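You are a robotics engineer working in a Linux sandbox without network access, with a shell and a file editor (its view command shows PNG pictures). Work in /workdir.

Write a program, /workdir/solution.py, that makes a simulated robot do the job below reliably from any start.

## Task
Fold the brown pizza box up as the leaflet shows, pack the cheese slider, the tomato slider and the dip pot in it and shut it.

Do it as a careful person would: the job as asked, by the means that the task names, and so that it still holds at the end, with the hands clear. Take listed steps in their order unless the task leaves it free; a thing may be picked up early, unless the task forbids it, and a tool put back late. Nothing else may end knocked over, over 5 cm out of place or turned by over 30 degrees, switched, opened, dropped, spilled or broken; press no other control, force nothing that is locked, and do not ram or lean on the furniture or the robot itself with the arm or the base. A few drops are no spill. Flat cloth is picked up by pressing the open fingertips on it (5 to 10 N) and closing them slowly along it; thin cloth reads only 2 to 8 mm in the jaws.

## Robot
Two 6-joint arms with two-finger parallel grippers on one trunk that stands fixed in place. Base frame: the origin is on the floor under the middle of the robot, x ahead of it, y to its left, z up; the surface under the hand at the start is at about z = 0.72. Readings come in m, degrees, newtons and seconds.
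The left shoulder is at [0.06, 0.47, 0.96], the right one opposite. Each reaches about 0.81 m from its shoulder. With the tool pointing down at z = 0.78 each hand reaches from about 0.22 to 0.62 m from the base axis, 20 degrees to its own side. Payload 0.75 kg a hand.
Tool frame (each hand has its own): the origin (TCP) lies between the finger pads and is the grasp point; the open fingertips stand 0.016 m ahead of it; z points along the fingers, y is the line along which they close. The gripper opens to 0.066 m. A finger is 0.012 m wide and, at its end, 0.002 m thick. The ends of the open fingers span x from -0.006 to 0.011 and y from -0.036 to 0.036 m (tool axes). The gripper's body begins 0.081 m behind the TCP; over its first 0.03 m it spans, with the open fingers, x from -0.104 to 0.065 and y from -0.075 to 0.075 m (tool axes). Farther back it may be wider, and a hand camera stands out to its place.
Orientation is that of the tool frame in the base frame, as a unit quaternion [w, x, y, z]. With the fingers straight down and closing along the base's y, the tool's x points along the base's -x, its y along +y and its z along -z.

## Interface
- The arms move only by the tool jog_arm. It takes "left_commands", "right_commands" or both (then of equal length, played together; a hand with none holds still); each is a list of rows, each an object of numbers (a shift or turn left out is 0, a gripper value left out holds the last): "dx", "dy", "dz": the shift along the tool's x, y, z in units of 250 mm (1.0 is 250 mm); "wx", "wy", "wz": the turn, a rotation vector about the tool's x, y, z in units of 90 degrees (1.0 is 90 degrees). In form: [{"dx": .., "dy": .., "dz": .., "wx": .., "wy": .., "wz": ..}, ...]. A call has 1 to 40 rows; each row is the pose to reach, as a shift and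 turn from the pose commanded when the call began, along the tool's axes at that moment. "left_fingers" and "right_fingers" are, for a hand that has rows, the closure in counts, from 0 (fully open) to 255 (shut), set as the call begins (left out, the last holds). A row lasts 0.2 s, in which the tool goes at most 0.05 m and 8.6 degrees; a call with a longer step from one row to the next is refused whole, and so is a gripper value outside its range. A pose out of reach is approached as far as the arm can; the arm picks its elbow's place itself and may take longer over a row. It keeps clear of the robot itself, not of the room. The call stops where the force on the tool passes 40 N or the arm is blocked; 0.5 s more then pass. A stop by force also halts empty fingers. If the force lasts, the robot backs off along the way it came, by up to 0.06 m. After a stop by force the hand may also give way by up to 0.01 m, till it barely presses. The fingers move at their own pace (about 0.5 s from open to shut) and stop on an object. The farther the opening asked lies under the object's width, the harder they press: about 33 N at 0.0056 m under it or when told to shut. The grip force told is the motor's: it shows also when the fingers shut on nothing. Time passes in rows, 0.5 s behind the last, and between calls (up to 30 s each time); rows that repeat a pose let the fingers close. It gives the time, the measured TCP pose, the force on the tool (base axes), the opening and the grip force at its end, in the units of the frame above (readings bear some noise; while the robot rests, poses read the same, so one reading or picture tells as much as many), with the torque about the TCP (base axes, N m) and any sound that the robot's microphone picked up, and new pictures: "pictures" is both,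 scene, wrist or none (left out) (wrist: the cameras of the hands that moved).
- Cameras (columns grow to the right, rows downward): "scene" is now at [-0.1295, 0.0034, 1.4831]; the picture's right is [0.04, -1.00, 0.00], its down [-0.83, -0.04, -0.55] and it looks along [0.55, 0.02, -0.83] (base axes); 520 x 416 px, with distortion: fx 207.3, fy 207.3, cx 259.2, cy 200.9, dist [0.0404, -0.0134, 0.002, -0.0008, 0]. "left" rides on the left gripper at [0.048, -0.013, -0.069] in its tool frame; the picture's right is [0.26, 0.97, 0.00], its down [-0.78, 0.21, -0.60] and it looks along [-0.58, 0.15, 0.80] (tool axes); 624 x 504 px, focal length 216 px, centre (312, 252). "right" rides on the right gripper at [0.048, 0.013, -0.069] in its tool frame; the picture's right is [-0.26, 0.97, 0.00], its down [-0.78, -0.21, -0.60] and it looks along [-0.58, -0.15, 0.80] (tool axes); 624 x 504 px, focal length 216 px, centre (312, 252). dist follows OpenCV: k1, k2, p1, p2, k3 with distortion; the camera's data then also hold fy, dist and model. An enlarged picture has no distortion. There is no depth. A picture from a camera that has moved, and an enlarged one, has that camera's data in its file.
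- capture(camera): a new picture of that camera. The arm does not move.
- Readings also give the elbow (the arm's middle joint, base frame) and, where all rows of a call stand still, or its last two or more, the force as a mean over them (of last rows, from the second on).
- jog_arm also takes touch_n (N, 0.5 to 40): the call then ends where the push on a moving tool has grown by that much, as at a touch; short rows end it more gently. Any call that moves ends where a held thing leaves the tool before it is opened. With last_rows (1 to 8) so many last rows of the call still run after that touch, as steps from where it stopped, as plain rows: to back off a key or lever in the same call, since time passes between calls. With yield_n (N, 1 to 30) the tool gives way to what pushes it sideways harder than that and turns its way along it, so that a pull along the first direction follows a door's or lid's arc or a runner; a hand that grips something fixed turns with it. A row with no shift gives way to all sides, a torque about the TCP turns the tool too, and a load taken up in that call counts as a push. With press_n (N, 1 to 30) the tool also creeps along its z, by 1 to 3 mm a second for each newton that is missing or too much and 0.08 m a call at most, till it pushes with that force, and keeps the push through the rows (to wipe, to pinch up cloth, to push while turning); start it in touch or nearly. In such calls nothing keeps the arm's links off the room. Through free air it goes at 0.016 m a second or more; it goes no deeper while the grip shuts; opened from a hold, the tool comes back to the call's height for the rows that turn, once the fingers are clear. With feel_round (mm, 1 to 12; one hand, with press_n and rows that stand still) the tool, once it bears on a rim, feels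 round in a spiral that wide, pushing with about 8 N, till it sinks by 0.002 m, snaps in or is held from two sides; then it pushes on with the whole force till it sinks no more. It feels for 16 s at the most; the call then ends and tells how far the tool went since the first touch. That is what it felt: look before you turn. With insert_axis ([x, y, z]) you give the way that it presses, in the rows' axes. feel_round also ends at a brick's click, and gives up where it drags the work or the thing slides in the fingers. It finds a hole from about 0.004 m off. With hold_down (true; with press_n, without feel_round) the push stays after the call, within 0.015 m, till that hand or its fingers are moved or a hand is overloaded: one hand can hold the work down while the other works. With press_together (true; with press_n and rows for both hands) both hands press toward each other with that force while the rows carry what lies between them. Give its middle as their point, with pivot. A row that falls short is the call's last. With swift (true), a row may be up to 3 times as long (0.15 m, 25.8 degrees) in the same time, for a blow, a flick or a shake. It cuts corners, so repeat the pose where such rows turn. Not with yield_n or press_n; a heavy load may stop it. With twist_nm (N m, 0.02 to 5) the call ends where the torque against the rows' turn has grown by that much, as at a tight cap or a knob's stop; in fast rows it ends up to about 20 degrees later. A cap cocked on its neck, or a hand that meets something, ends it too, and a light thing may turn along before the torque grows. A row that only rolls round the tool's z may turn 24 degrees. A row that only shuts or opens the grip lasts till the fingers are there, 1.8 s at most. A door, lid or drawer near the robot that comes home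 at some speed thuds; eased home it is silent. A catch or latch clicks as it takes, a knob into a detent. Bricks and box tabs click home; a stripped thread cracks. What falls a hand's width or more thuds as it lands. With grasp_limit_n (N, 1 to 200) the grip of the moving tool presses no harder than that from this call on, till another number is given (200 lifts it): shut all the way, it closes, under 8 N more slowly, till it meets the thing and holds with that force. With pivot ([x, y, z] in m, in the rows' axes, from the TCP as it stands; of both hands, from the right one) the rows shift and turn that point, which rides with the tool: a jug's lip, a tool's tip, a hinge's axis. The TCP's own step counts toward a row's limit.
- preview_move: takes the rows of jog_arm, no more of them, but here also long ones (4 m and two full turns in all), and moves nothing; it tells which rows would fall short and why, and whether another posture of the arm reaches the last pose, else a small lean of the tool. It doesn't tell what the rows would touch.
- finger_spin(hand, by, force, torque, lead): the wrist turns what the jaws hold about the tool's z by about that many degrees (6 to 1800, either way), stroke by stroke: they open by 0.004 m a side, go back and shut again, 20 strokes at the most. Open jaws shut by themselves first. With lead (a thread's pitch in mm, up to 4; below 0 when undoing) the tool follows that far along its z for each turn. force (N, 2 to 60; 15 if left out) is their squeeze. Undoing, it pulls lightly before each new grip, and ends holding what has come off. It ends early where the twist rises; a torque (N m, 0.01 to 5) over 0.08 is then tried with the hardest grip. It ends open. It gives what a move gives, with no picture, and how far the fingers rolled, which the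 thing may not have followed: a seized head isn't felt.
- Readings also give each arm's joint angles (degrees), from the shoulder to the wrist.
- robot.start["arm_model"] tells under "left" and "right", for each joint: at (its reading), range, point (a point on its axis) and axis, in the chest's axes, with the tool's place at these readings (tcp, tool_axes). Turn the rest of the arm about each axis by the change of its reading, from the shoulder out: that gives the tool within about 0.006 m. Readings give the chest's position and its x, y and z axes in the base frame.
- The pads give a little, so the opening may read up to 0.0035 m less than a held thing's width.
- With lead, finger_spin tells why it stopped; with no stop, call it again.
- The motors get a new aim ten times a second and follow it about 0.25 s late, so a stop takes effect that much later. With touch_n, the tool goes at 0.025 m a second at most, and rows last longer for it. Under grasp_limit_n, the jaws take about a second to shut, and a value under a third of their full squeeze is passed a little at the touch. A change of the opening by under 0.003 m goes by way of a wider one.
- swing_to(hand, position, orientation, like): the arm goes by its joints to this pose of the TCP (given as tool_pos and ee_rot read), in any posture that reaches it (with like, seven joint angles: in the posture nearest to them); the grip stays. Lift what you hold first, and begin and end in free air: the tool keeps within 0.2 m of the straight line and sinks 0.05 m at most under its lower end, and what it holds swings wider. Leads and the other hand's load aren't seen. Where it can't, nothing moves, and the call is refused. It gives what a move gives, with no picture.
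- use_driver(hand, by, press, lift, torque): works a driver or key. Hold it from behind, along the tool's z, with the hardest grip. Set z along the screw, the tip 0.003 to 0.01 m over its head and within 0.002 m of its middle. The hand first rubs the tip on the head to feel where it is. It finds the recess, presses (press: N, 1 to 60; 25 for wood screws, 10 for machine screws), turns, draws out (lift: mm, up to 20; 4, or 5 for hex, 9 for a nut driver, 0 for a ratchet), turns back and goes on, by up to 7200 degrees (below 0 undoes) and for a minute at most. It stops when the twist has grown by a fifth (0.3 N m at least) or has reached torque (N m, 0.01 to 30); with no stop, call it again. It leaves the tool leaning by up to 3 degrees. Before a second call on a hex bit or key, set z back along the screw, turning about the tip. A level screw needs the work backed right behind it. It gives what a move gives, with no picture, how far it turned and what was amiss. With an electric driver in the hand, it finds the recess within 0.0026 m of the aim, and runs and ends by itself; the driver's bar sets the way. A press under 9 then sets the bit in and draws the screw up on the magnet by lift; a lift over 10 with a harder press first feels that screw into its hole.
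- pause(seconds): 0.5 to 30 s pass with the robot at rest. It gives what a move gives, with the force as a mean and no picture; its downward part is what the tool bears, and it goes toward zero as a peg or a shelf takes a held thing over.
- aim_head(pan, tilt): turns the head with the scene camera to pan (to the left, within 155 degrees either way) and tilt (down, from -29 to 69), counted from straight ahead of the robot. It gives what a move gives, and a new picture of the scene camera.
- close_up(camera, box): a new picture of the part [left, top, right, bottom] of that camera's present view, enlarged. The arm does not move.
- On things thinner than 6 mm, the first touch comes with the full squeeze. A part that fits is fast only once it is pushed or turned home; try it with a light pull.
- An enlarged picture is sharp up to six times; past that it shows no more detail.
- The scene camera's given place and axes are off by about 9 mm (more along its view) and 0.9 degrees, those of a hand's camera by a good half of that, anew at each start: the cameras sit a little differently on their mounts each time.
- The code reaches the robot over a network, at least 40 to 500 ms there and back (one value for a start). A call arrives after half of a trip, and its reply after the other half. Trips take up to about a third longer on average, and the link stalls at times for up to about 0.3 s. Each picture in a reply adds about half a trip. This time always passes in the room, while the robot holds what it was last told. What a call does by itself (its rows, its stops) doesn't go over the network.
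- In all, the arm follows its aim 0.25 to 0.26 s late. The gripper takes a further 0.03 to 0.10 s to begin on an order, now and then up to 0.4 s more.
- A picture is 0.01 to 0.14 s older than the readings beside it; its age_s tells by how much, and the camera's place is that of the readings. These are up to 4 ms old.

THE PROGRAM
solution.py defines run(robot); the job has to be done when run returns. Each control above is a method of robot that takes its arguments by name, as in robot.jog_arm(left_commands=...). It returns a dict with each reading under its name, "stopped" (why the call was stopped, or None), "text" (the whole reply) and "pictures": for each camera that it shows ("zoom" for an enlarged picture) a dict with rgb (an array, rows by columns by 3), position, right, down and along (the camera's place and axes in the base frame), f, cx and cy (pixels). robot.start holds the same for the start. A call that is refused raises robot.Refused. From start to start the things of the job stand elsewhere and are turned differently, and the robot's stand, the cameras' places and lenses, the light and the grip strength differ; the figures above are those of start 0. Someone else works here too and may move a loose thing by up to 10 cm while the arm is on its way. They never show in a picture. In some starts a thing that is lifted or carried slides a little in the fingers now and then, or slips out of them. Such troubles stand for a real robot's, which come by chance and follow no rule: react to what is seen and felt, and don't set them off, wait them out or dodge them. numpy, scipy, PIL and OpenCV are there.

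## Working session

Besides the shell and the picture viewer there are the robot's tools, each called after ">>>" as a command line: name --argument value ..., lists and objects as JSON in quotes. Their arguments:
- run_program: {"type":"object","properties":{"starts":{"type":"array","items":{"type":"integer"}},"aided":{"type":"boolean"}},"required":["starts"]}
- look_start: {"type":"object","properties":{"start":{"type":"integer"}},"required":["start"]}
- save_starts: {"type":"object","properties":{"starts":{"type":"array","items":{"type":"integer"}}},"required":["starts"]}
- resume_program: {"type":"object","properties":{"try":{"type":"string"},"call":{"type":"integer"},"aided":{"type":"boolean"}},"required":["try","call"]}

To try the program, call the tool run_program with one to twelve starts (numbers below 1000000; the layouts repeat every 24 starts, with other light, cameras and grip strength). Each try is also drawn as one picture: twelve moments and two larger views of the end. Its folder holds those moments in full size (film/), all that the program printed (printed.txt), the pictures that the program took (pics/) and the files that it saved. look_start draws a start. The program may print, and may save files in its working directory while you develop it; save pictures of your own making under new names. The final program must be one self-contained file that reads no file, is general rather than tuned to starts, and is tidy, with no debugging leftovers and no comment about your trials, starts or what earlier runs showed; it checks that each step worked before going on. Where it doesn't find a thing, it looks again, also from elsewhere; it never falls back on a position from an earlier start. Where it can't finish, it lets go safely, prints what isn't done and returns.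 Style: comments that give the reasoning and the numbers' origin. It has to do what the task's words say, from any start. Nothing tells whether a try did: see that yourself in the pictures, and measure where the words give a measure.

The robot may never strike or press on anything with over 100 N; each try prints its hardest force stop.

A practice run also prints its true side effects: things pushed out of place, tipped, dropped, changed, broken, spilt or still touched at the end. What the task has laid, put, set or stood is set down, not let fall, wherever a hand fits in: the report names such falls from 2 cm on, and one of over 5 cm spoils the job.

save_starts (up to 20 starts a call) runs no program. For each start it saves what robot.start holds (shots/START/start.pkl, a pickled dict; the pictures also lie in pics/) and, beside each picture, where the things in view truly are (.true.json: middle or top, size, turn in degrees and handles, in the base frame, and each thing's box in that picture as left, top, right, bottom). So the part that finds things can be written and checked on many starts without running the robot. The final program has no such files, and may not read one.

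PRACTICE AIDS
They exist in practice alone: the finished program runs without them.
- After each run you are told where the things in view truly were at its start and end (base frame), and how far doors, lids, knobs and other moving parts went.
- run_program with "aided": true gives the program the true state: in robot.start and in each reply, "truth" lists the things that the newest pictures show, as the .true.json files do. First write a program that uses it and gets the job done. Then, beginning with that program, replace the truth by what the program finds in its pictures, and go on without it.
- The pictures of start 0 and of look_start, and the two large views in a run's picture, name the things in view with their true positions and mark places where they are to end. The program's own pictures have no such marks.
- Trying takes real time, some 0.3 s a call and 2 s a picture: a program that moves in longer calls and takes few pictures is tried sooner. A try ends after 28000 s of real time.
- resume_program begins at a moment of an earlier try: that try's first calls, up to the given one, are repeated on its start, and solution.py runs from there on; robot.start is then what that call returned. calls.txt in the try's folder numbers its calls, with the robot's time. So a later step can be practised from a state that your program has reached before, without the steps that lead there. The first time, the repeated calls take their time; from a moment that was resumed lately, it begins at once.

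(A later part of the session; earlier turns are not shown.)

```bash
cd /workdir; ls; wc -l src/* dev/*.py; cat src/a_head.py src/b_box.py
```

```text
dev
pics
runs
shots
solution.py
src
start0
v
   106 src/a_head.py
    94 src/b_box.py
   138 src/c_arm.py
   236 src/d_motion.py
   286 src/e_vision.py
   224 src/f_fold.py
     9 dev/build.py
    19 dev/cal1.py
    38 dev/cal2.py
    32 dev/cal3.py
   225 dev/core1.py
   246 dev/core2.py
    40 dev/dry.py
    13 dev/e1.py
    31 dev/e2.py
    21 dev/e3.py
    20 dev/e4.py
    17 dev/e5.py
    33 dev/e6.py
    21 dev/e7.py
    22 dev/e8.py
    58 dev/fing.py
    40 dev/fit0.py
    14 dev/fr.py
    18 dev/geo1.py
    21 dev/geo2.py
    22 dev/geo3.py
   101 dev/harness.py
    40 dev/kin.py
    21 dev/lay.py
    55 dev/lib0.py
    12 dev/load.py
     9 dev/mk.py
    13 dev/mont.py
     7 dev/rec.py
    16 dev/stiff.py
    10 dev/t1.py
    17 dev/vis0.py
  2345 total
"""Fold the pizza box, pack it and shut it.

Lengths are in mm, forces in N; hinge angles and leans are in degrees, joint angles in radians.
"""
import heapq
from collections import namedtuple

import cv2
import numpy as np
from scipy.ndimage import map_coordinates
from scipy.spatial.transform import Rotation

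TABLE = 720.0
UP = np.array([0.0, 0.0, 1.0])
NO_FORCE = np.zeros(3)


class GiveUp(Exception):
    """A step cannot be finished."""


# ---------------------------------------------------------------- geometry

def norm(v):
    return np.linalg.norm(v, axis=-1)


def unit(v):
    v = np.asarray(v, float)
    return v / norm(v)[..., None]


def cos(degrees):
    return np.cos(np.radians(degrees))


def sin(degrees):
    return np.sin(np.radians(degrees))


def rot(axis, angle):
    """Rotations about the x, y or z axis (0, 1, 2) by any array of angles."""
    R = np.zeros(np.shape(angle) + (3, 3))
    i, j = (axis + 1) % 3, (axis + 2) % 3
    R[..., axis, axis] = 1
    R[..., i, i] = R[..., j, j] = np.cos(angle)
    R[..., j, i] = np.sin(angle)
    R[..., i, j] = -np.sin(angle)
    return R


def turn(vector):
    return cv2.Rodrigues(np.asarray(vector, float))[0]


def turn_vector(R):
    return Rotation.from_matrix(R).as_rotvec()


def frame(z, y):
    """Axes with this z, and with y as near to the given one as it can be."""
    z = unit(z)
    y = unit(y - z * np.sum(y * z, axis=-1, keepdims=True))
    return np.stack([np.cross(y, z), y, z], axis=-1)


def polygon_sides(corners):
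    """Outward normals and offsets of a convex polygon's sides."""
    run = np.roll(corners, -1, axis=0) - corners
    normals = unit(np.c_[run[:, 1], -run[:, 0]])
    normals *= np.sign(np.sum(normals * (corners - corners.mean(0)), axis=1))[:, None]
    return normals, np.sum(normals * corners, axis=1)


class Slab:
    """A convex polygon with a thickness, lying on the x-y plane of the axes R at t."""

    def __init__(self, corners, thickness, R=np.eye(3), t=np.zeros(3), sides=None):
        self.corners, self.thickness, self.R, self.t = np.asarray(corners, float), thickness, R, t
        self.normals, self.offsets = sides or polygon_sides(self.corners)

    def world(self, points):
        return np.asarray(points, float) @ self.R.T + self.t

    def distance(self, points):
        p = (points - self.t) @ self.R
        aside = (p[..., :2] @ self.normals.T - self.offsets).max(-1)
        above = abs(p[..., 2] - self.thickness / 2) - self.thickness / 2
        outside = np.hypot(np.maximum(aside, 0), np.maximum(above, 0))
        return outside + np.minimum(np.maximum(aside, above), 0)

    def range_along(self, eye, rays):
        """How far each ray from the eye goes before it enters the slab; inf for a miss."""
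        normals = np.r_[np.c_[self.normals, 0 * self.offsets], [UP, -UP]]
        room = np.r_[self.offsets, self.thickness, 0] - normals @ ((eye - self.t) @ self.R)
        rate = rays @ self.R @ normals.T
        crossing = room / np.where(abs(rate) < 1e-9, 1e-9, rate)
        enters = np.where(rate <= -1e-9, crossing, 0).max(-1)
        leaves = np.where(rate > -1e-9, crossing, np.inf).min(-1)
        return np.where(enters < leaves, enters, np.inf)


def rectangle(x0, x1, y0, y1):
    return [(x0, y0), (x1, y0), (x1, y1), (x0, y1)]


# ---------------------------------------------------------------- the box
# The flat blank, measured in pictures of it: u runs from the middle of the base to the front wall,
# v to the left of that. A '+' or '-' in a panel's name is the sign of its v.

CARD = 3.0
Panel = namedtuple('Panel', 'parent hinge outward reach corners')


def mirrored(half):
    return half + [(u, -v) for u, v in reversed(half)]


def make_panels():
    panels = {
        'base': Panel(None, None, None, 0, rectangle(-91.7, 91.5, -96.5, 96.5)),
        'front wall': Panel('base', (91.5, 0), (1, 0), 55.0, rectangle(91.5, 146.5, -98, 98)),
        'wall top': Panel('front wall', (146.5, 0), (1, 0), 6.8, rectangle(146.5, 153.3, -94, 94)),
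        'inner wall': Panel('wall top', (153.3, 0), (1, 0), 51.5, rectangle(153.3, 204.8, -94, 94)),
        'back wall': Panel('base', (-91.7, 0), (-1, 0), 55.2, rectangle(-146.9, -91.7, -98, 98)),
        'lid': Panel('back wall', (-146.9, 0), (-1, 0), 172.9, rectangle(-319.8, -146.9, -92, 92)),
        'flap': Panel('lid', (-319.8, 0), (-1, 0), 47.2, mirrored([(-319.8, 88), (-367, 78)])),
    }
    for s, tag in ((1, '+'), (-1, '-')):
        panels['side' + tag] = Panel('base', (0, s * 96.5), (0, s), 55.2,
                                     rectangle(-88.2, 88.2, s * 96.5, s * 151.7))
        for e, end in ((1, 'front'), (-1, 'back')):
            ear = [(88.2, 99), (147, 99), (147, 140), (129, 150.2), (88.2, 150.2)]
            panels[f'{end} ear{tag}'] = Panel('side' + tag, (e * 88.2, s * 124.6), (e, 0), 58.8,
                                              [(e * u, s * v) for u, v in ear])
        wing = [(-150, 92), (-158, 108), (-172, 121), (-204, 135.6), (-292, 135.6), (-312, 92)]
        panels['wing' + tag] = Panel('lid', (-248, s * 92), (0, s), 43.6, [(u, s * v) for u, v in wing])
    return panels


PANELS = make_panels()
SIDES = {name: polygon_sides(np.array(p.corners, float)) for name, p in PANELS.items()}


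class Crease(namedtuple('Crease', 'middle out up along')):
    """A crease in the room: its panel starts out along 'out' and folds toward 'up'."""

    def radial(self, angle):
        return self.out * cos(angle) + self.up * sin(angle)

    def normal(self, angle):
        return self.radial(angle + 90)

    def point(self, angle, radius, along=0.0):
        """A point on the panel's outer face."""
        return self.middle + self.radial(angle) * radius - self.normal(angle) * CARD / 2 + self.along * along


class Box:
    """Where the box is: x, y and heading of the blank, the panel that lies on the table, all hinge angles."""

    def __init__(self, place, ground='base', angles=None):
        self.place = np.array(place, float)
        self.ground = ground
        self.angles = dict.fromkeys(PANELS, 0.0) | (angles or {})
        flat = {'base': (np.eye(3), np.zeros(3))}
        for name, panel in PANELS.items():
            if panel.parent:
                hinge = np.r_[panel.hinge, CARD / 2]
                fold = turn(np.array([panel.outward[1], -panel.outward[0], 0]) * np.radians(self.angles[name]))
                R, t = flat[panel.parent]
                flat[name] = R @ fold, t + R @ (hinge - fold @ hinge)
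        R0 = rot(2, np.radians(self.place[2])) @ flat[ground][0].T
        t0 = np.r_[self.place[:2], TABLE] - R0 @ flat[ground][1]
        self.slabs = {name: Slab(PANELS[name].corners, CARD, R0 @ R, t0 + R0 @ t, SIDES[name])
                      for name, (R, t) in flat.items()}

    def folded(self, angles):
        return Box(self.place, self.ground, self.angles | angles)

    def moved(self, place):
        return Box(place, self.ground, self.angles)

    def at(self, u, v, height=CARD, panel=None):
        return self.slabs[panel or self.ground].world([u, v, height])

    def axes(self, panel=None):
        """The u, v and inward directions of a panel."""
        return self.slabs[panel or self.ground].R.T

    def crease(self, name):
        panel = PANELS[name]
        parent = self.slabs[panel.parent]
        out, up = parent.R[:, :2] @ panel.outward, parent.R[:, 2]
        return Crease(parent.world(np.r_[panel.hinge, CARD / 2]), out, up, np.cross(up, out))

    def solids(self, *but):
        return [slab for name, slab in self.slabs.items() if name not in but]
```

```bash
cd /workdir; cat src/c_arm.py src/d_motion.py
```

```text
# ---------------------------------------------------------------- the arms
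# Link lengths and joint ranges are those of robot.start['arm_model'].

UPPER_ARM = np.array([59.55, 0.0, 300.0])
FOREARM, HAND = 300.0, 199.7
TOOL_IN_WRIST = np.array([[0.0, 0, 1], [0, 1, 0], [-1, 0, 0]])
JOINT_AXES = (2, 1, 1, 0, 1, 0)
# The elbow is kept off full stretch and the wrist off straight, where small moves need big joint turns.
JOINT_RANGE = np.radians([[-170, 170], [-100, 68], [14, 172], [-170, 170], [14, 120], [-170, 170]])
TIP = np.array([3.3, 0.0, 15.5])     # between the fingers' ends, in the tool frame
FULL_GAP = 66.0

# The joints are springs (N m a radian) with friction: a fixed part (N m) and a share of the load.
# Fitted to how far the readings trail the commands, free and pressing.
STIFFNESS = np.array([65.0, 270, 230, 45, 60, 15])
DRY_FRICTION = np.array([0.32, 0.1, 0.3, 0.08, 0.08, 0.07])
LOAD_FRICTION = 0.36

# The hand as balls (x, y, z, radius) in the tool frame: rail, both cameras, motor and wrist.
HAND_BALLS = np.array(
    [(x, y, -86, 16) for x in (-21, 9) for y in (-60, -36, -12, 12, 36, 60)]
    + [(53, 13, -83, 15), (53, -13, -83, 15), (34, 0, -92, 16), (-58, 0, -106, 22), (-88, 0, -117, 31),
       (0, 22, -120, 30), (0, -22, -120, 30), (0, 0, -160, 35), (0, 0, -200, 36)], float)
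# One finger likewise, y counted from its end's inner face; the first ball is the part that does the touching.
FINGER_BALLS = np.array([(2.7, 3, 8, 5), (1.7, 6.5, -5, 8), (0.6, 10, -19, 11), (-0.5, 14, -34, 14),
                         (-1.6, 17, -50, 16), (-1.6, 17, -66, 16)], float)
FINGER_COUNT = 2 * len(FINGER_BALLS)
RADII = np.r_[np.repeat(FINGER_BALLS[:, 3], 2), HAND_BALLS[:, 3], [32] * 6, [40] * 4]

# The plate that carries both shoulders overhangs the table; measured in the scene picture.
PLATE = Slab(rectangle(-250, 170, -600, 600), 35, t=np.array([0, 0, 798.0]))
TABLE_TOP = Slab(rectangle(-2000, 2000, -2000, 2000), 500, t=np.array([0, 0, TABLE - 500]))

Way = namedtuple('Way', 'tip R force step', defaults=(NO_FORCE, 10.0))


def chain(shoulder, q):
    """For any array of postures: joint axes, points on them, the tip and the tool's axes."""
    R = np.broadcast_to(np.eye(3), q.shape[:-1] + (3, 3))
    p = np.broadcast_to(shoulder, q.shape[:-1] + (3,))
    axes, points = [], []
    links = {1: UPPER_ARM, 2: np.array([FOREARM, 0, 0]), 5: np.array([HAND, 0, 0])}
    for j, axis in enumerate(JOINT_AXES):
        axes.append(R[..., axis])
        points.append(p)
        R = R @ rot(axis, q[..., j] - (np.pi / 2 if j == 2 else 0))
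        if j in links:
            p = p + R @ links[j]
    R = R @ TOOL_IN_WRIST
    return np.stack(axes, -2), np.stack(points, -2), p + R @ TIP, R


def finger_counts(gap):
    """Closure counts for an opening; the linkage is slightly curved."""
    return int(round(np.interp(gap, [0, 24, 45, FULL_GAP], [255, 160, 80, 0])))


class Arm:
    """One arm. Postures are true joint angles: the readings plus the offsets found by calibration."""

    def __init__(self, name):
        side = 1 if name == 'left' else -1
        self.name = name
        self.shoulder = np.array([60.0, 470.0 * side, 960.0])
        self.signs = np.array([-1, 1, 1, -1, 1, -1]) if side > 0 else np.ones(6)
        self.offsets = np.zeros(6)
        self.q = self.read = self.sent = self.mount = None     # aim, reading, last command, camera place
        self.sliding = np.zeros(6)                             # which way each joint's friction was last taken up
        self.force = NO_FORCE
        self.gap = FULL_GAP

    def pose(self, q=None):
        return chain(self.shoulder, self.q if q is None else q)[2:]

    def measured(self):
        return self.read + self.offsets

    def solve(self, tip, R):
        """The elbow-up, wrist-down posture for any array of poses; nan where out of reach."""
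        wrist_R = R @ TOOL_IN_WRIST.T
        w = tip - R @ TIP - wrist_R[..., 0] * HAND - self.shoulder
        r, d = np.hypot(w[..., 0], w[..., 1]), norm(w)
        upper, crank = norm(UPPER_ARM), np.arctan2(UPPER_ARM[0], UPPER_ARM[2])
        c = (upper ** 2 + d ** 2 - FOREARM ** 2) / (2 * upper * d)
        raised = np.pi / 2 - np.arctan2(w[..., 2], r) - np.arccos(np.where(abs(c) < 1, c, np.nan))
        q0, q1 = np.arctan2(w[..., 1], w[..., 0]), raised - crank
        q2 = np.arctan2(r - upper * np.sin(raised), w[..., 2] - upper * np.cos(raised)) - q1
        M = np.swapaxes(rot(2, q0) @ rot(1, q1 + q2 - np.pi / 2), -1, -2) @ wrist_R
        return np.stack([q0, q1, q2, np.arctan2(M[..., 1, 0], -M[..., 2, 0]),
                         np.arccos(np.clip(M[..., 0, 0], -1, 1)), np.arctan2(M[..., 0, 1], M[..., 0, 2])], -1)

    def balls(self, q=None, gap=None):
        """Centres of the balls that cover fingers, hand, forearm and upper arm."""
        _, points, tip, R = chain(self.shoulder, self.q if q is None else q)
        fingers = np.repeat(FINGER_BALLS[:, :3], 2, axis=0)
        fingers[:, 1] += (self.gap if gap is None else gap) / 2
        fingers[1::2, 1] *= -1
        hand = (np.r_[fingers, HAND_BALLS[:, :3]] - TIP) @ np.swapaxes(R, -1, -2) + tip[..., None, :]
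        shoulder, elbow, wrist = (points[..., j, None, :] for j in (1, 2, 4))
        return np.concatenate([hand, wrist + (elbow - wrist) * np.linspace(1 / 6, 1, 6)[:, None],
                               elbow + (shoulder - elbow) * np.linspace(0.15, 0.6, 4)[:, None]], -2)

    def command_for(self, q, force):
        """The TCP pose to command so that the soft joints come to rest at q, pushing with that force."""
        axes, points, tip, R = chain(self.shoulder, q)
        elbow, wrist = points[2], points[4]
        masses = ((1, 0.8, points[1] + (elbow - points[1]) * 0.7), (2, 0.8, elbow + (wrist - elbow) * 0.55),
                  (4, 0.4, wrist + (tip - wrist) * 0.23), (5, 0.6, tip + R @ [-18, 0, -115]))
        weight = sum(np.cross(axes, (at - points) / 1000) @ UP * 9.81 * kg * (np.arange(6) <= last)
                     for last, kg, at in masses)
        push = np.cross(axes, (tip - points) / 1000) @ force
        friction = DRY_FRICTION + LOAD_FRICTION * abs(weight + push)
        # What the robot's own weight compensation leaves over grows with the shoulder's load.
        load = -weight[1]
        sag = np.radians([0, -0.15 * (load - 6), 0.08 * (load - 7), 0.3, -0.1 * (load - 7), -0.2])
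        tip, R = self.pose(q - self.offsets + sag + (push + friction * self.sliding) / STIFFNESS)
        return tip - R @ TIP, R


def joint_room(q):
    """Degrees left to the nearest end of a joint's range."""
    room = np.degrees(np.minimum(q - JOINT_RANGE[:, 0], JOINT_RANGE[:, 1] - q).min(-1))
    return np.nan_to_num(room, nan=-99)


def clearance(balls, solids, skip=0):
    """Least distance from the balls, but for the first 'skip', to any of the solids."""
    least = np.full(balls.shape[:-2], 999.0)
    for solid in solids:
        least = np.minimum(least, (solid.distance(balls[..., skip:, :]) - RADII[skip:]).min(-1))
    return least


def arm_to_arm(a, b):
    squares = (a ** 2).sum(-1)[..., :, None] + (b ** 2).sum(-1)[..., None, :] - 2 * a @ np.swapaxes(b, -1, -2)
    return (np.sqrt(np.maximum(squares, 0)) - RADII[:, None] - RADII).min((-1, -2))


# ---------------------------------------------------------------- moving

Plan = namedtuple('Plan', 'score arm R index tips q balls')


def tilted(toward, lean, side, roll=0.0):
    """Tool axes with the wrist leaning 'toward' and to the left of that; at roll 0 the jaws close that way."""
    across = np.cross(UP, toward)
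    z = -unit(UP + np.multiply.outer(np.tan(np.radians(lean)), toward)
              + np.multiply.outer(np.tan(np.radians(side)), across))
    return frame(z, np.cross(z, across)) @ rot(2, np.radians(roll))


def resting_height(R):
    """How far above a level surface the middle of the tilted 10 x 4 mm tip is when it touches."""
    return 4.9 * abs(R[..., 2, 0]) + 2 * abs(R[..., 2, 1])


class Mover:
    """Plays paths on the robot and finds paths that keep clear of the room and the other arm."""

    def __init__(self, robot):
        self.robot = robot
        self.left, self.right = self.arms = Arm('left'), Arm('right')
        self.rng = np.random.default_rng(0)
        self.box = None
        self.things = {}        # everything on the table but the box, as slabs
        self.heard = ''
        self.take(robot.start)
        for arm in self.arms:
            arm.q, arm.sent = arm.measured(), self.tool_reading(arm)

    def other(self, arm):
        return self.right if arm is self.left else self.left

    def tool_reading(self, arm):
        w, x, y, z = self.reply[arm.name + '_ee_rot']
        return np.array(self.reply[arm.name + '_tool_pos']) * 1000, Rotation.from_quat([x, y, z, w]).as_matrix()

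    def opening(self, arm):
        return self.reply[arm.name + '_finger_gap'] * 1000

    def take(self, reply):
        """Note a reply. Joint readings are rounded to 0.1 degrees, so the finer tool reading sharpens them."""
        self.reply = reply
        self.heard += reply['text']
        for arm in self.arms:
            q = np.radians(np.delete(reply[arm.name + '_joint angles'], 2)) * arm.signs
            p, R = self.tool_reading(arm)
            axes, points, tip, R_joints = chain(arm.shoulder, q)
            tcp = tip - R_joints @ TIP
            rates = np.r_[np.cross(axes, tcp - points).T / 0.1, axes.T / 0.0012, np.eye(6) / 0.0005]
            misses = np.r_[(p - tcp) / 0.1, turn_vector(R @ R_joints.T) / 0.0012, np.zeros(6)]
            arm.read = q + np.linalg.lstsq(rates, misses, rcond=None)[0]
        return reply

    def play(self, paths, gaps=None, **options):
        """Run lists of (posture, force), one row each, on one or both arms. False if the robot stopped them."""
        count = max(len(path) for path in paths.values())
        poses = {}
        for arm, path in paths.items():
            poses[arm] = [arm.sent]
            for q, force in path + path[-1:] * (count - len(path)):
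                axes, points, tip, _ = chain(arm.shoulder, q)
                shift = q - arm.q + np.cross(axes, (tip - points) / 1000) @ (force - arm.force) / STIFFNESS
                arm.sliding = np.clip(arm.sliding + shift / np.radians(0.08), -1, 1)
                arm.q, arm.force = q, force
                poses[arm].append(arm.command_for(q, force))
        rows = {arm: [] for arm in paths}
        for k in range(count):      # a row may go 50 mm and 8.6 degrees at most
            steps = {arm: (seq[k + 1][0] - seq[k][0], turn_vector(seq[k][1].T @ seq[k + 1][1]))
                     for arm, seq in poses.items()}
            parts = int(max(max(norm(d) / 48, np.degrees(norm(w)) / 8.4) for d, w in steps.values())) + 1
            for arm, (d, w) in steps.items():
                p, R = poses[arm][k]
                rows[arm] += [(p + d * i / parts, R @ turn(w * i / parts)) for i in range(1, parts + 1)]
        for arm, gap in (gaps or {}).items():
            arm.gap = gap
            options[arm.name + '_fingers'] = finger_counts(gap)
        for first in range(0, len(rows[arm]), 40):
            for arm in paths:
                p0, R0 = arm.sent
                options[arm.name + '_commands'] = [
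                    dict(zip(('dx', 'dy', 'dz', 'wx', 'wy', 'wz'),
                             np.r_[(p - p0) @ R0 / 250, turn_vector(R0.T @ R) / (np.pi / 2)].tolist()))
                    for p, R in rows[arm][first:first + 40]]
                arm.sent = rows[arm][first:first + 40][-1]
            if self.take(self.robot.jog_arm(**options))['stopped']:
                for arm in paths:
                    arm.q, arm.sent, arm.force = arm.measured(), self.tool_reading(arm), NO_FORCE
                return False
        return True

    def straight(self, arm, ways):
        """Rows that take the tip through the ways in straight lines."""
        (tip, R), force, rows = arm.pose(), arm.force, []
        for way in ways:
            w = turn_vector(R.T @ way.R)
            count = max(1, int(np.ceil(max(norm(way.tip - tip) / way.step, np.degrees(norm(w)) / 6,
                                           norm(way.force - force) / 6) - 1e-6)))
            for f in np.arange(1, count + 1) / count:
                q = arm.solve(tip + (way.tip - tip) * f, R @ turn(w * f))
                if joint_room(q) < -9 or abs(q - (rows[-1][0] if rows else arm.q)).max() > 1:
                    raise GiveUp(f'the {arm.name} arm cannot follow its path')
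                rows.append((q, force + (way.force - force) * f))
            tip, R, force = way.tip, way.R, way.force
        return rows

    def move(self, arm, *ways, gap=None, rest=0, **options):
        """Move one hand. If the other presses on the box, it leans against half of the sideways push."""
        rows = self.straight(arm, ways or [Way(*arm.pose(), arm.force)])
        paths = {arm: rows + rows[-1:] * rest}
        holder = self.other(arm)
        if holder.force[2] < 0 and any(force.any() for _, force in rows):
            paths[holder] = [(holder.q, np.r_[-force[:2] / 2, holder.force[2]]) for _, force in rows]
        return self.play(paths, None if gap is None else {arm: gap}, **options)

    def settle(self, arm):
        """In free air: put what the arm is off its aim into the next commands."""
        arm.q = arm.measured()
        arm.sent = arm.command_for(arm.q, arm.force)

    def room(self):
        return [PLATE, *self.things.values()]

    def rate(self, arm, R, tips, gap, boxes, touched=(), cost=0.0, keep=30):
        """The best of the orientations R for a stroke whose tip passes tips[:, k] while the box is boxes[k].

        The fingers may touch the named panels and come down to the table; all else should stay 25 mm off.
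        """
        q = arm.solve(tips, R[:, None])
        room = joint_room(q).min(1)
        smooth = abs(np.diff(q, axis=1, prepend=q[:, :1])).max((1, 2)) < 1.5
        index = np.flatnonzero((room > 0) & smooth)
        q, cost = q[index], np.broadcast_to(cost, len(R))[index]
        balls = arm.balls(q, gap)
        clear = np.minimum(clearance(balls, self.room()), clearance(balls, [TABLE_TOP], FINGER_COUNT)).min(1)
        for k, box in enumerate(boxes):
            at = balls[:, min(k, q.shape[1] - 1)]
            clear = np.minimum(clear, clearance(at, box.solids(), FINGER_COUNT))
            clear = np.minimum(clear, clearance(at, box.solids(*touched), 2) + 10)
        score = (np.minimum(clear, 25) + 3 * np.minimum(clear - 10, 0) + 0.5 * np.minimum(room[index], 15)
                 - cost - 1.5 * abs(q[:, 0] - arm.q).max(1))
        return [Plan(score[i], arm, R[index[i]], index[i], tips[index[i]], q[i], balls[i])
                for i in np.argsort(-score)[:keep]]

    @staticmethod
    def pair(first, second):
        """The best two plans, one of each list, that also keep the arms apart: score and both plans."""
        best = -np.inf, None, None
        scores, balls = np.array([b.score for b in second]), np.array([b.balls for b in second], np.float32)
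        for a in first if second else ():
            hopeful = np.flatnonzero(a.score + scores + 30 > best[0])
            if len(hopeful):
                apart = arm_to_arm(a.balls.astype(np.float32), balls[hopeful, :, None]).min((1, 2))
                total = a.score + scores[hopeful] + np.minimum(apart, 30) + 3 * np.minimum(apart - 15, 0)
                if total.max() > best[0]:
                    best = total.max(), a, second[hopeful[total.argmax()]]
        return best

    def free_space(self, arm, q, gap):
        balls = arm.balls(q, gap)
        solids = self.room() + [TABLE_TOP] + (self.box.solids() if self.box else [])
        return np.minimum(clearance(balls, solids), arm_to_arm(balls, self.other(arm).balls()) - 5)

    def route(self, arm, goal, gap):
        """Postures from here to the goal with straight, free joint moves between them; None if none is found."""
        nodes = [arm.q, goal]
        for q in (arm.q, goal):
            tip, R = arm.pose(q)
            home = unit((arm.shoulder - tip) * [1, 1, 0])
            nodes += [arm.solve(tip + shift, R) for d in (25, 60, 130)
                      for shift in (UP * d, -R[:, 2] * d, (UP + home) * d)]
            spread = tip + UP * 130 + home * 60 + self.rng.normal(0, 70, (25, 3))
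            nodes += list(arm.solve(spread, Rotation.from_rotvec(self.rng.normal(0, 0.3, (25, 3))).as_matrix() @ R))
        nodes = np.array(nodes[:2] + [q for q in nodes[2:] if joint_room(q) > 0])
        tips, space = arm.pose(nodes)[0], self.free_space(arm, nodes, gap)

        def length(i, j):
            return max(norm(tips[i] - tips[j]) / 45, np.degrees(abs(nodes[i] - nodes[j]).max()) / 8)

        def free(i, j):
            f = np.linspace(0, 1, int(3 * length(i, j)) + 3)
            wanted = np.minimum(20, np.minimum(space[i] + 12 * f * length(i, j) / 4,
                                               space[j] + 12 * (1 - f) * length(i, j) / 4) - 2)
            return (self.free_space(arm, nodes[i] + f[:, None] * (nodes[j] - nodes[i]), gap) > wanted).all()

        queue, done = [(0.0, 0.0, [0])], set()
        while queue:
            _, so_far, path = heapq.heappop(queue)
            if path[-1] in done or (len(path) > 1 and not free(*path[-2:])):
                continue
            if path[-1] == 1:
                return nodes[path]
            done.add(path[-1])
            for j in range(len(nodes)):
                if j not in done and (j == 1 or space[j] > 15):
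                    total = so_far + length(path[-1], j) + 1
                    heapq.heappush(queue, (total + length(j, 1), total, path + [j]))
        return None

    def fly(self, arm, tip, R, gap=None, **options):
        """Take a free hand to a pose, sending the other one out of the way if it has to."""
        goal = arm.solve(tip, R)
        if joint_room(goal) < -9:
            raise GiveUp(f'a place is out of reach of the {arm.name} arm')
        other, widest = self.other(arm), max(arm.gap, gap or 0)
        crowded = arm_to_arm(arm.balls(goal, widest), other.balls()) < 30 and not other.force.any()
        postures = None if crowded else self.route(arm, goal, widest)
        if postures is None and not other.force.any() and norm(other.pose()[0] - self.parking(other)) > 30:
            self.park(other)
        if postures is None:
            postures = self.route(arm, goal, widest)
        if postures is None:
            raise GiveUp(f'no free way for the {arm.name} arm')
        rows = []
        for a, b in zip(postures, postures[1:]):
            tips, axes = arm.pose(a + np.linspace(0, 1, 11)[:, None] * (b - a))
            turns = np.degrees(norm(turn_vector(np.swapaxes(axes[:-1], 1, 2) @ axes[1:])))
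            count = int(10 * max(norm(np.diff(tips, axis=0)).max() / 40, turns.max() / 7.5)) + 1
            rows += [(a + (b - a) * f, NO_FORCE) for f in np.r_[np.arange(1, count + 1) / count, 1]]
        if not self.play({arm: rows}, None if gap is None else {arm: gap}, **options):
            raise GiveUp(f'the {arm.name} arm was stopped on its way')
        self.settle(arm)

    @staticmethod
    def parking(arm):
        """Well above the table and off to the arm's own side."""
        return np.array([300.0, arm.shoulder[1] * 0.75, 1060.0])

    def park(self, arm):
        R = tilted(np.array([0.0, 1.0, 0.0]), np.zeros(12), np.zeros(12), np.arange(12) * 30.0)
        tips = np.broadcast_to(self.parking(arm), (12, 1, 3))
        self.fly(arm, self.parking(arm), self.rate(arm, R, tips, arm.gap, [])[0].R)
```

```bash
cd /workdir; cat src/e_vision.py
```

```text
# ---------------------------------------------------------------- seeing

def sample(image, pixels):
    return map_coordinates(image, [pixels[..., 1] - 0.5, pixels[..., 0] - 0.5], order=1, mode='nearest')


def edge_samples(spacing=6.0):
    """Points along all panels' rims, on both faces: panel number, place in the flat blank, direction."""
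    found = []
    for number, panel in enumerate(PANELS.values()):
        corners = np.array(panel.corners, float)
        for a, b in zip(corners, np.roll(corners, -1, axis=0)):
            for d in np.arange(3, norm(b - a) - 2, spacing):
                found += [(number, *(a + unit(b - a) * d), z, *unit(b - a), 0) for z in (0, CARD)]
    found = np.array(found)
    return found[:, 0].astype(int), found[:, 1:4], found[:, 4:]


RIM_PANEL, RIM_POINT, RIM_RUN = edge_samples()


def rim_points(box, index=slice(None), shift=0.0):
    R, t = (np.array([getattr(slab, key) for slab in box.slabs.values()])[RIM_PANEL[index]] for key in 'Rt')
    return np.einsum('nij,nj->ni', R, RIM_POINT[index] + shift * RIM_RUN[index]) + t


def finger_outline():
    """Points and directions along the edges of the open fingers that the hand's camera sees against the room."""
    points, runs = [], []
    for s in (1, -1):
        near, far = np.array([8.2, s * (FULL_GAP / 2 + 1.5), TIP[2]]), np.array([-1.6, s * FULL_GAP / 2, TIP[2]])
        flank, face = np.array([0.2, s * 0.45, -1]), np.array([-0.35, s * 0.1, -1])
        for a, b in ((near + flank * 3, near + flank * 22), (far + [7.8, 0, 0], far + [1.5, 0, 0]),
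                     (far + face * 3, far + face * 30)):
            points += [a + (b - a) * f for f in np.linspace(0, 1, 8)]
            runs += [unit(b - a)] * 8
    return np.array(points), np.array(runs)


class View:
    """A picture, its camera, and the robot's own parts that may hide things in it."""

    def __init__(self, picture, arm, balls):
        self.arm, self.balls = arm, balls
        self.read = arm and arm.read
        self.told = (np.column_stack([picture[key] for key in ('right', 'down', 'along')]),
                     np.array(picture['position']) * 1000)
        self.R, self.eye = self.told
        self.focal = np.array([picture['f'], picture.get('fy', picture['f'])])
        self.centre = np.array([picture['cx'], picture['cy']])
        self.lens = picture.get('dist')
        self.rgb = cv2.GaussianBlur(picture['rgb'].astype(np.float32), (0, 0), 0.7)
        self.grey = self.rgb.mean(-1)
        # Red minus blue over the sum: tells brown card from the grey table whatever the shading.
        self.warmth = (self.rgb[..., 0] - self.rgb[..., 2]) / (self.rgb.sum(-1) + 30)

    def project(self, points, pose=None):
        R, eye = pose or (self.R, self.eye)
        d = (points - eye) @ R
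        p = d[..., :2] / np.maximum(d[..., 2:], 1e-3)
        if self.lens is not None:
            k1, k2, p1, p2, k3 = self.lens
            r2, xy = (p ** 2).sum(-1, keepdims=True), p.prod(-1, keepdims=True)
            p = p * (1 + k1 * r2 + k2 * r2 ** 2 + k3 * r2 ** 3) + 2 * xy * [p1, p2] + (r2 + 2 * p ** 2) * [p2, p1]
        return p * self.focal + self.centre

    def rays(self, pixels):
        p = (pixels - self.centre) / self.focal
        return unit(np.concatenate([p, np.ones_like(p[..., :1])], -1)) @ self.R.T

    def shows(self, points, border=8):
        """Whether points are in the picture and not behind the robot."""
        pixels, d = self.project(points), points - self.eye
        far, rays = norm(d), unit(d)
        seen = (pixels > border).all(-1) & (pixels < np.array(self.grey.shape[::-1]) - border).all(-1)
        seen &= (d @ self.R[:, 2] > 20) & (PLATE.range_along(self.eye, rays) > far)
        to_balls = self.balls - self.eye
        wide = np.tile(RADII, len(self.balls) // len(RADII)) + 4
        along = rays @ to_balls.T
        hit = (norm(to_balls) ** 2 - along ** 2 < wide ** 2) & (along > 0) & (along < far[..., None])
        return seen & ~(hit & (norm(to_balls) > wide + 8)).any(-1)

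    def card_range(self, box, pixels):
        rays = self.rays(pixels)
        return np.min([slab.range_along(self.eye, rays) for slab in box.solids()], axis=0)

    def outline(self, box):
        """Rim samples that should show against something other than card: numbers, pixels, outward normals."""
        index = np.flatnonzero(self.shows(rim_points(box)))
        pixels = self.project(rim_points(box, index))
        normals = unit(self.project(rim_points(box, index, 1.0)) - pixels + 1e-9)[:, ::-1] * [1, -1]
        plus, minus = (np.isfinite(self.card_range(box, pixels + normals * d)) for d in (0.8, -0.8))
        normals[plus] *= -1
        index, pixels, normals = (a[plus != minus] for a in (index, pixels, normals))
        open_beyond = np.isinf(self.card_range(box, pixels[:, None] + normals[:, None] * [[3], [7]])).all(1)
        return index[open_beyond], pixels[open_beyond], normals[open_beyond]

    def match(self, box, reach):
        """Where the outline really is, searched within 'reach' pixels: numbers, pixels, normals, share found."""
        index, pixels, normals = self.outline(box)
        steps = np.arange(-reach - 3, reach + 3.1, 0.5)
        line = pixels[:, None] + normals[:, None] * steps[:, None]
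        warmth, grey = sample(self.warmth, line), sample(self.grey, line)
        # A drop in warmth, but not onto the black of the robot.
        drop = (warmth[:, 4:-8] - warmth[:, 8:-4]) * (np.minimum(grey[:, :-12], grey[:, 12:]) > 45)
        best, rows = drop.argmax(1), np.arange(len(index))
        found = (drop[rows, best] > 0.04) & (best > 0) & (best < drop.shape[1] - 1)
        best = np.clip(best, 1, drop.shape[1] - 2)
        a, b, c = (drop[rows, best + k] for k in (-1, 0, 1))
        offset = steps[6:-6][best] + 0.5 * np.clip(0.5 * (a - c) / (a - 2 * b + c - 1e-9), -1, 1)
        return index[found], (pixels + normals * offset[:, None])[found], normals[found], len(index)

    def from_above(self, x, y, height):
        """The picture laid onto a level grid, and which cells it shows."""
        points = np.stack(np.broadcast_arrays(x[:, None], y, TABLE + height), -1)
        pixels = self.project(points).astype(np.float32) - 0.5
        return cv2.remap(self.rgb, pixels, None, cv2.INTER_LINEAR), self.shows(points, 2)


def match_fingers(view, grey, mount, reach):
    """Where the dark fingers' outline lies in the mean of a hand's pictures."""
    points, runs = finger_outline()
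    pixels = view.project(points, mount)
    normals = unit(view.project(points + runs * 0.1, mount) - pixels)[:, ::-1] * [1, -1]
    inside = np.c_[np.full(len(points), 2.0), np.sign(points[:, 1]) * (FULL_GAP / 2 + 6), np.full(len(points), -4.0)]
    normals *= np.sign(np.sum((pixels - view.project(inside, mount)) * normals, axis=1))[:, None]
    steps = np.arange(-reach - 1, reach + 1.01, 0.25)
    profile = sample(grey, pixels[:, None] + normals[:, None] * steps[:, None])
    rise = profile[:, 8:] - profile[:, :-8]
    weight = (np.maximum(rise - 0.6 * rise.max(1)[:, None], 0)
              * (abs(np.arange(rise.shape[1]) - rise.argmax(1)[:, None]) < 8))
    offset = weight @ steps[4:-4] / (weight.sum(1) + 1e-9)
    found = rise.max(1) > 20
    return points[found], (pixels + normals * offset[:, None])[found], normals[found]


def find_blank(view):
    """The flat blank's place in a scene picture, by sliding its shape over the card-coloured cells; or None."""
    cell = 4.0
    x, y = np.arange(0, 900, cell), np.arange(-700, 600, cell)
    rgb, shown = view.from_above(x, y, CARD)
    warmth = (rgb[..., 0] - rgb[..., 2]) / (rgb.sum(-1) + 30)
    shown &= rgb.mean(-1) > 60
    warmth -= np.percentile(warmth[shown], 35)          # the bare table sets the light's colour
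    vote = np.where((warmth > 0.055) & (warmth < 0.24), 1, -1).astype(np.float32) * shown
    best = 0, None
    for heading in range(0, 360, 3):
        shape = np.zeros((201, 201), np.uint8)
        for panel in PANELS.values():
            corners = np.array(panel.corners) @ rot(2, np.radians(heading))[:2, :2].T / cell + 100
            cv2.fillConvexPoly(shape, np.round(corners[:, ::-1]).astype(np.int32), 1)
        kernel = 2.0 * shape - cv2.dilate(shape, np.ones((11, 11)))     # card inside, none in a band around
        score = cv2.filter2D(vote, -1, kernel, borderType=cv2.BORDER_CONSTANT)
        i, j = np.unravel_index(score.argmax(), score.shape)
        if score[i, j] > best[0]:
            best = score[i, j], (x[i], y[j], heading)
    return Box(best[1]) if best[0] * cell ** 2 > 40000 else None      # a third of the blank's area at least


# How far off the calibration's unknowns may be: per arm six joints and the camera's turn and place, then
# the scene camera's turn and place.
ARM_DOUBT = np.r_[np.radians([1, 1, 1, 3, 2, 3]), np.radians([0.6] * 3), [5.0] * 3]
DOUBT = np.r_[ARM_DOUBT, ARM_DOUBT, np.radians([1.0] * 3), [9.0] * 3]


class Watcher(Mover):
    """Adds the cameras: calibration, and following the box through its folds."""

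    def __init__(self, robot):
        super().__init__(robot)
        self.errors = np.zeros(len(DOUBT))
        for arm in self.arms:
            (R, eye), (p, tool) = View(robot.start['pictures'][arm.name], arm, None).told, self.tool_reading(arm)
            arm.mount = Rotation.from_matrix(tool.T @ R).as_matrix(), (eye - p) @ tool

    def arm_errors(self, arm, errors):
        return errors[:12] if arm is self.left else errors[12:24]

    def mount(self, arm, errors):
        e = self.arm_errors(arm, errors)
        return turn(e[6:9]) @ arm.mount[0], arm.mount[1] + e[9:]

    def camera(self, view, errors):
        if view.arm is None:
            return turn(errors[24:27]) @ view.told[0], view.told[1] + errors[27:]
        tip, R = view.arm.pose(view.read + self.arm_errors(view.arm, errors)[:6])
        mount_R, mount_p = self.mount(view.arm, errors)
        return R @ mount_R, tip + R @ (mount_p - TIP)

    def view(self, picture, arm=None):
        view = View(picture, arm, np.concatenate([a.balls(a.measured()) for a in self.arms]))
        view.R, view.eye = self.camera(view, self.errors)
        return view

    def hand_view(self, arm):
        return self.view(self.robot.capture(camera=arm.name)['pictures'][arm.name], arm)

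    def scene_view(self):
        return self.view(self.robot.capture(camera='scene')['pictures']['scene'])

    def zoom_view(self, around, size=260):
        """An enlarged scene picture of about 'size' mm to each side of a point."""
        scene = self.scene
        middle, half = scene.project(around), size * scene.focal[0] / norm(around - scene.eye)
        limits = np.clip(np.r_[middle - [half, half * 0.8], middle + [half, half * 0.8]], 0,
                         np.tile(scene.grey.shape[::-1], 2))
        reply = self.robot.close_up(camera='scene', box=limits.astype(int).tolist())
        return self.view(reply['pictures']['zoom'])

    def fit(self, views, box, reaches, hinges=(), calibrate=False):
        """Fit the box's place, the named hinges and perhaps the calibration to the outlines in the views.

        Returns the box, the calibration and the share of the outline that lies within 2 pixels.
        """
        count = 3 + len(hinges)
        start = np.r_[box.place, [box.angles[name] for name in hinges], np.zeros(len(DOUBT) * calibrate)]
        doubt = np.r_[20, 20, 3, [10] * len(hinges), DOUBT[:len(DOUBT) * calibrate] / 2]
        x = np.r_[start[:count], self.errors[:len(DOUBT) * calibrate]]
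        hands = [[view for view in views if view.arm is arm] for arm in self.arms if calibrate]
        hands = [(group[0], np.mean([view.grey for view in group], axis=0)) for group in hands if group]

        def unpack(x):
            return (Box(x[:3], box.ground, box.angles | dict(zip(hinges, x[3:count]))),
                    x[count:] if calibrate else self.errors)

        def misses(x):
            guess, errors = unpack(x)
            points = rim_points(guess)
            out = [np.sum((view.project(points[index], self.camera(view, errors) if calibrate else None)
                           - pixels) * normals, axis=1) for view, (index, pixels, normals, _) in zip(views, rims)]
            out += [3 * np.sum((view.project(points, self.mount(view.arm, errors)) - pixels) * normals, axis=1)
                    for (view, _), (points, pixels, normals) in zip(hands, fingers)]
            return np.concatenate(out)

        for reach in reaches:
            guess, errors = unpack(x)
            for view in views:
                view.R, view.eye = self.camera(view, errors)
            rims = [view.match(guess, reach) for view in views]
            fingers = [match_fingers(view, grey, self.mount(view.arm, errors), reach) for view, grey in hands]
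            soft = max(0.7, reach / 5)
            for _ in range(4):      # Gauss-Newton with Cauchy weights, so that false edges count for little
                miss = misses(x)
                slopes = np.array([misses(x + step) - miss for step in np.diag(doubt * 1e-3)]).T / 1e-3
                weighted = slopes.T / (1 + (miss / soft) ** 2)
                x = x - doubt * np.linalg.solve(weighted @ slopes + np.eye(len(x)),
                                                weighted @ miss + (x - start) / doubt)
        matched = sum(len(rim[0]) for rim in rims)
        return *unpack(x), np.sum(abs(misses(x)[:matched]) < 2) / max(60, sum(rim[3] for rim in rims))

    def viewpoints(self, arm, count):
        """Poses with unlike wrist angles from which the hand's camera has the blank in the middle of its picture."""
        n = 3000
        tips = self.box.at(30, 0, 0) + self.rng.uniform([-120, -200, 110], [200, 260, 180], (n, 3))
        R = tilted(unit((arm.shoulder - self.box.at(0, 0)) * [1, 1, 0]), self.rng.uniform(-12, 48, n),
                   self.rng.uniform(-35, 35, n), self.rng.uniform(-180, 180, n))
        q = arm.solve(tips, R)
        eye, look = tips + R @ (arm.mount[1] - TIP), R @ unit([-0.25, 0, 0.95])
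        centred = eye + look * ((TABLE - eye[:, 2]) / look[:, 2])[:, None]
        q = q[(joint_room(q) > 5) & (look[:, 2] < -0.6) & (abs(q[:, 5]) < 2.3)
              & (norm(centred - self.box.at(45, 0)) < 75)]
        q = q[self.free_space(arm, q, FULL_GAP) > 45]
        if len(q) < count:
            raise GiveUp(f'the {arm.name} camera cannot get a look at the blank')
        chosen = [abs(q - arm.q).max(1).argmin()]
        while len(chosen) < count:
            chosen.append(norm((q[:, None] - q[chosen]) * [2, 1, 1, 1, 1, 0.5]).min(1).argmax())
        q = q[chosen][np.argsort(q[chosen, 5])]
        return zip(*arm.pose(q if abs(q[0, 5] - arm.q[5]) < abs(q[-1, 5] - arm.q[5]) else q[::-1]))

    def calibrate(self):
        """The readings are degrees off, the work needs millimetres: use the blank as a calibration target."""
        views = [self.zoom_view(self.box.at(0, 0))]
        for arm in self.arms:
            for tip, R in self.viewpoints(arm, 6):
                self.fly(arm, tip, R)
                self.move(arm, rest=1)
                views.append(self.hand_view(arm))
            self.park(arm)
        self.box, self.errors, share = self.fit(views, self.box, (40, 28, 18, 10, 5, 3, 3), calibrate=True)
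        for arm in self.arms:
            arm.offsets = self.arm_errors(arm, self.errors)[:6]
            self.settle(arm)
        return share
```

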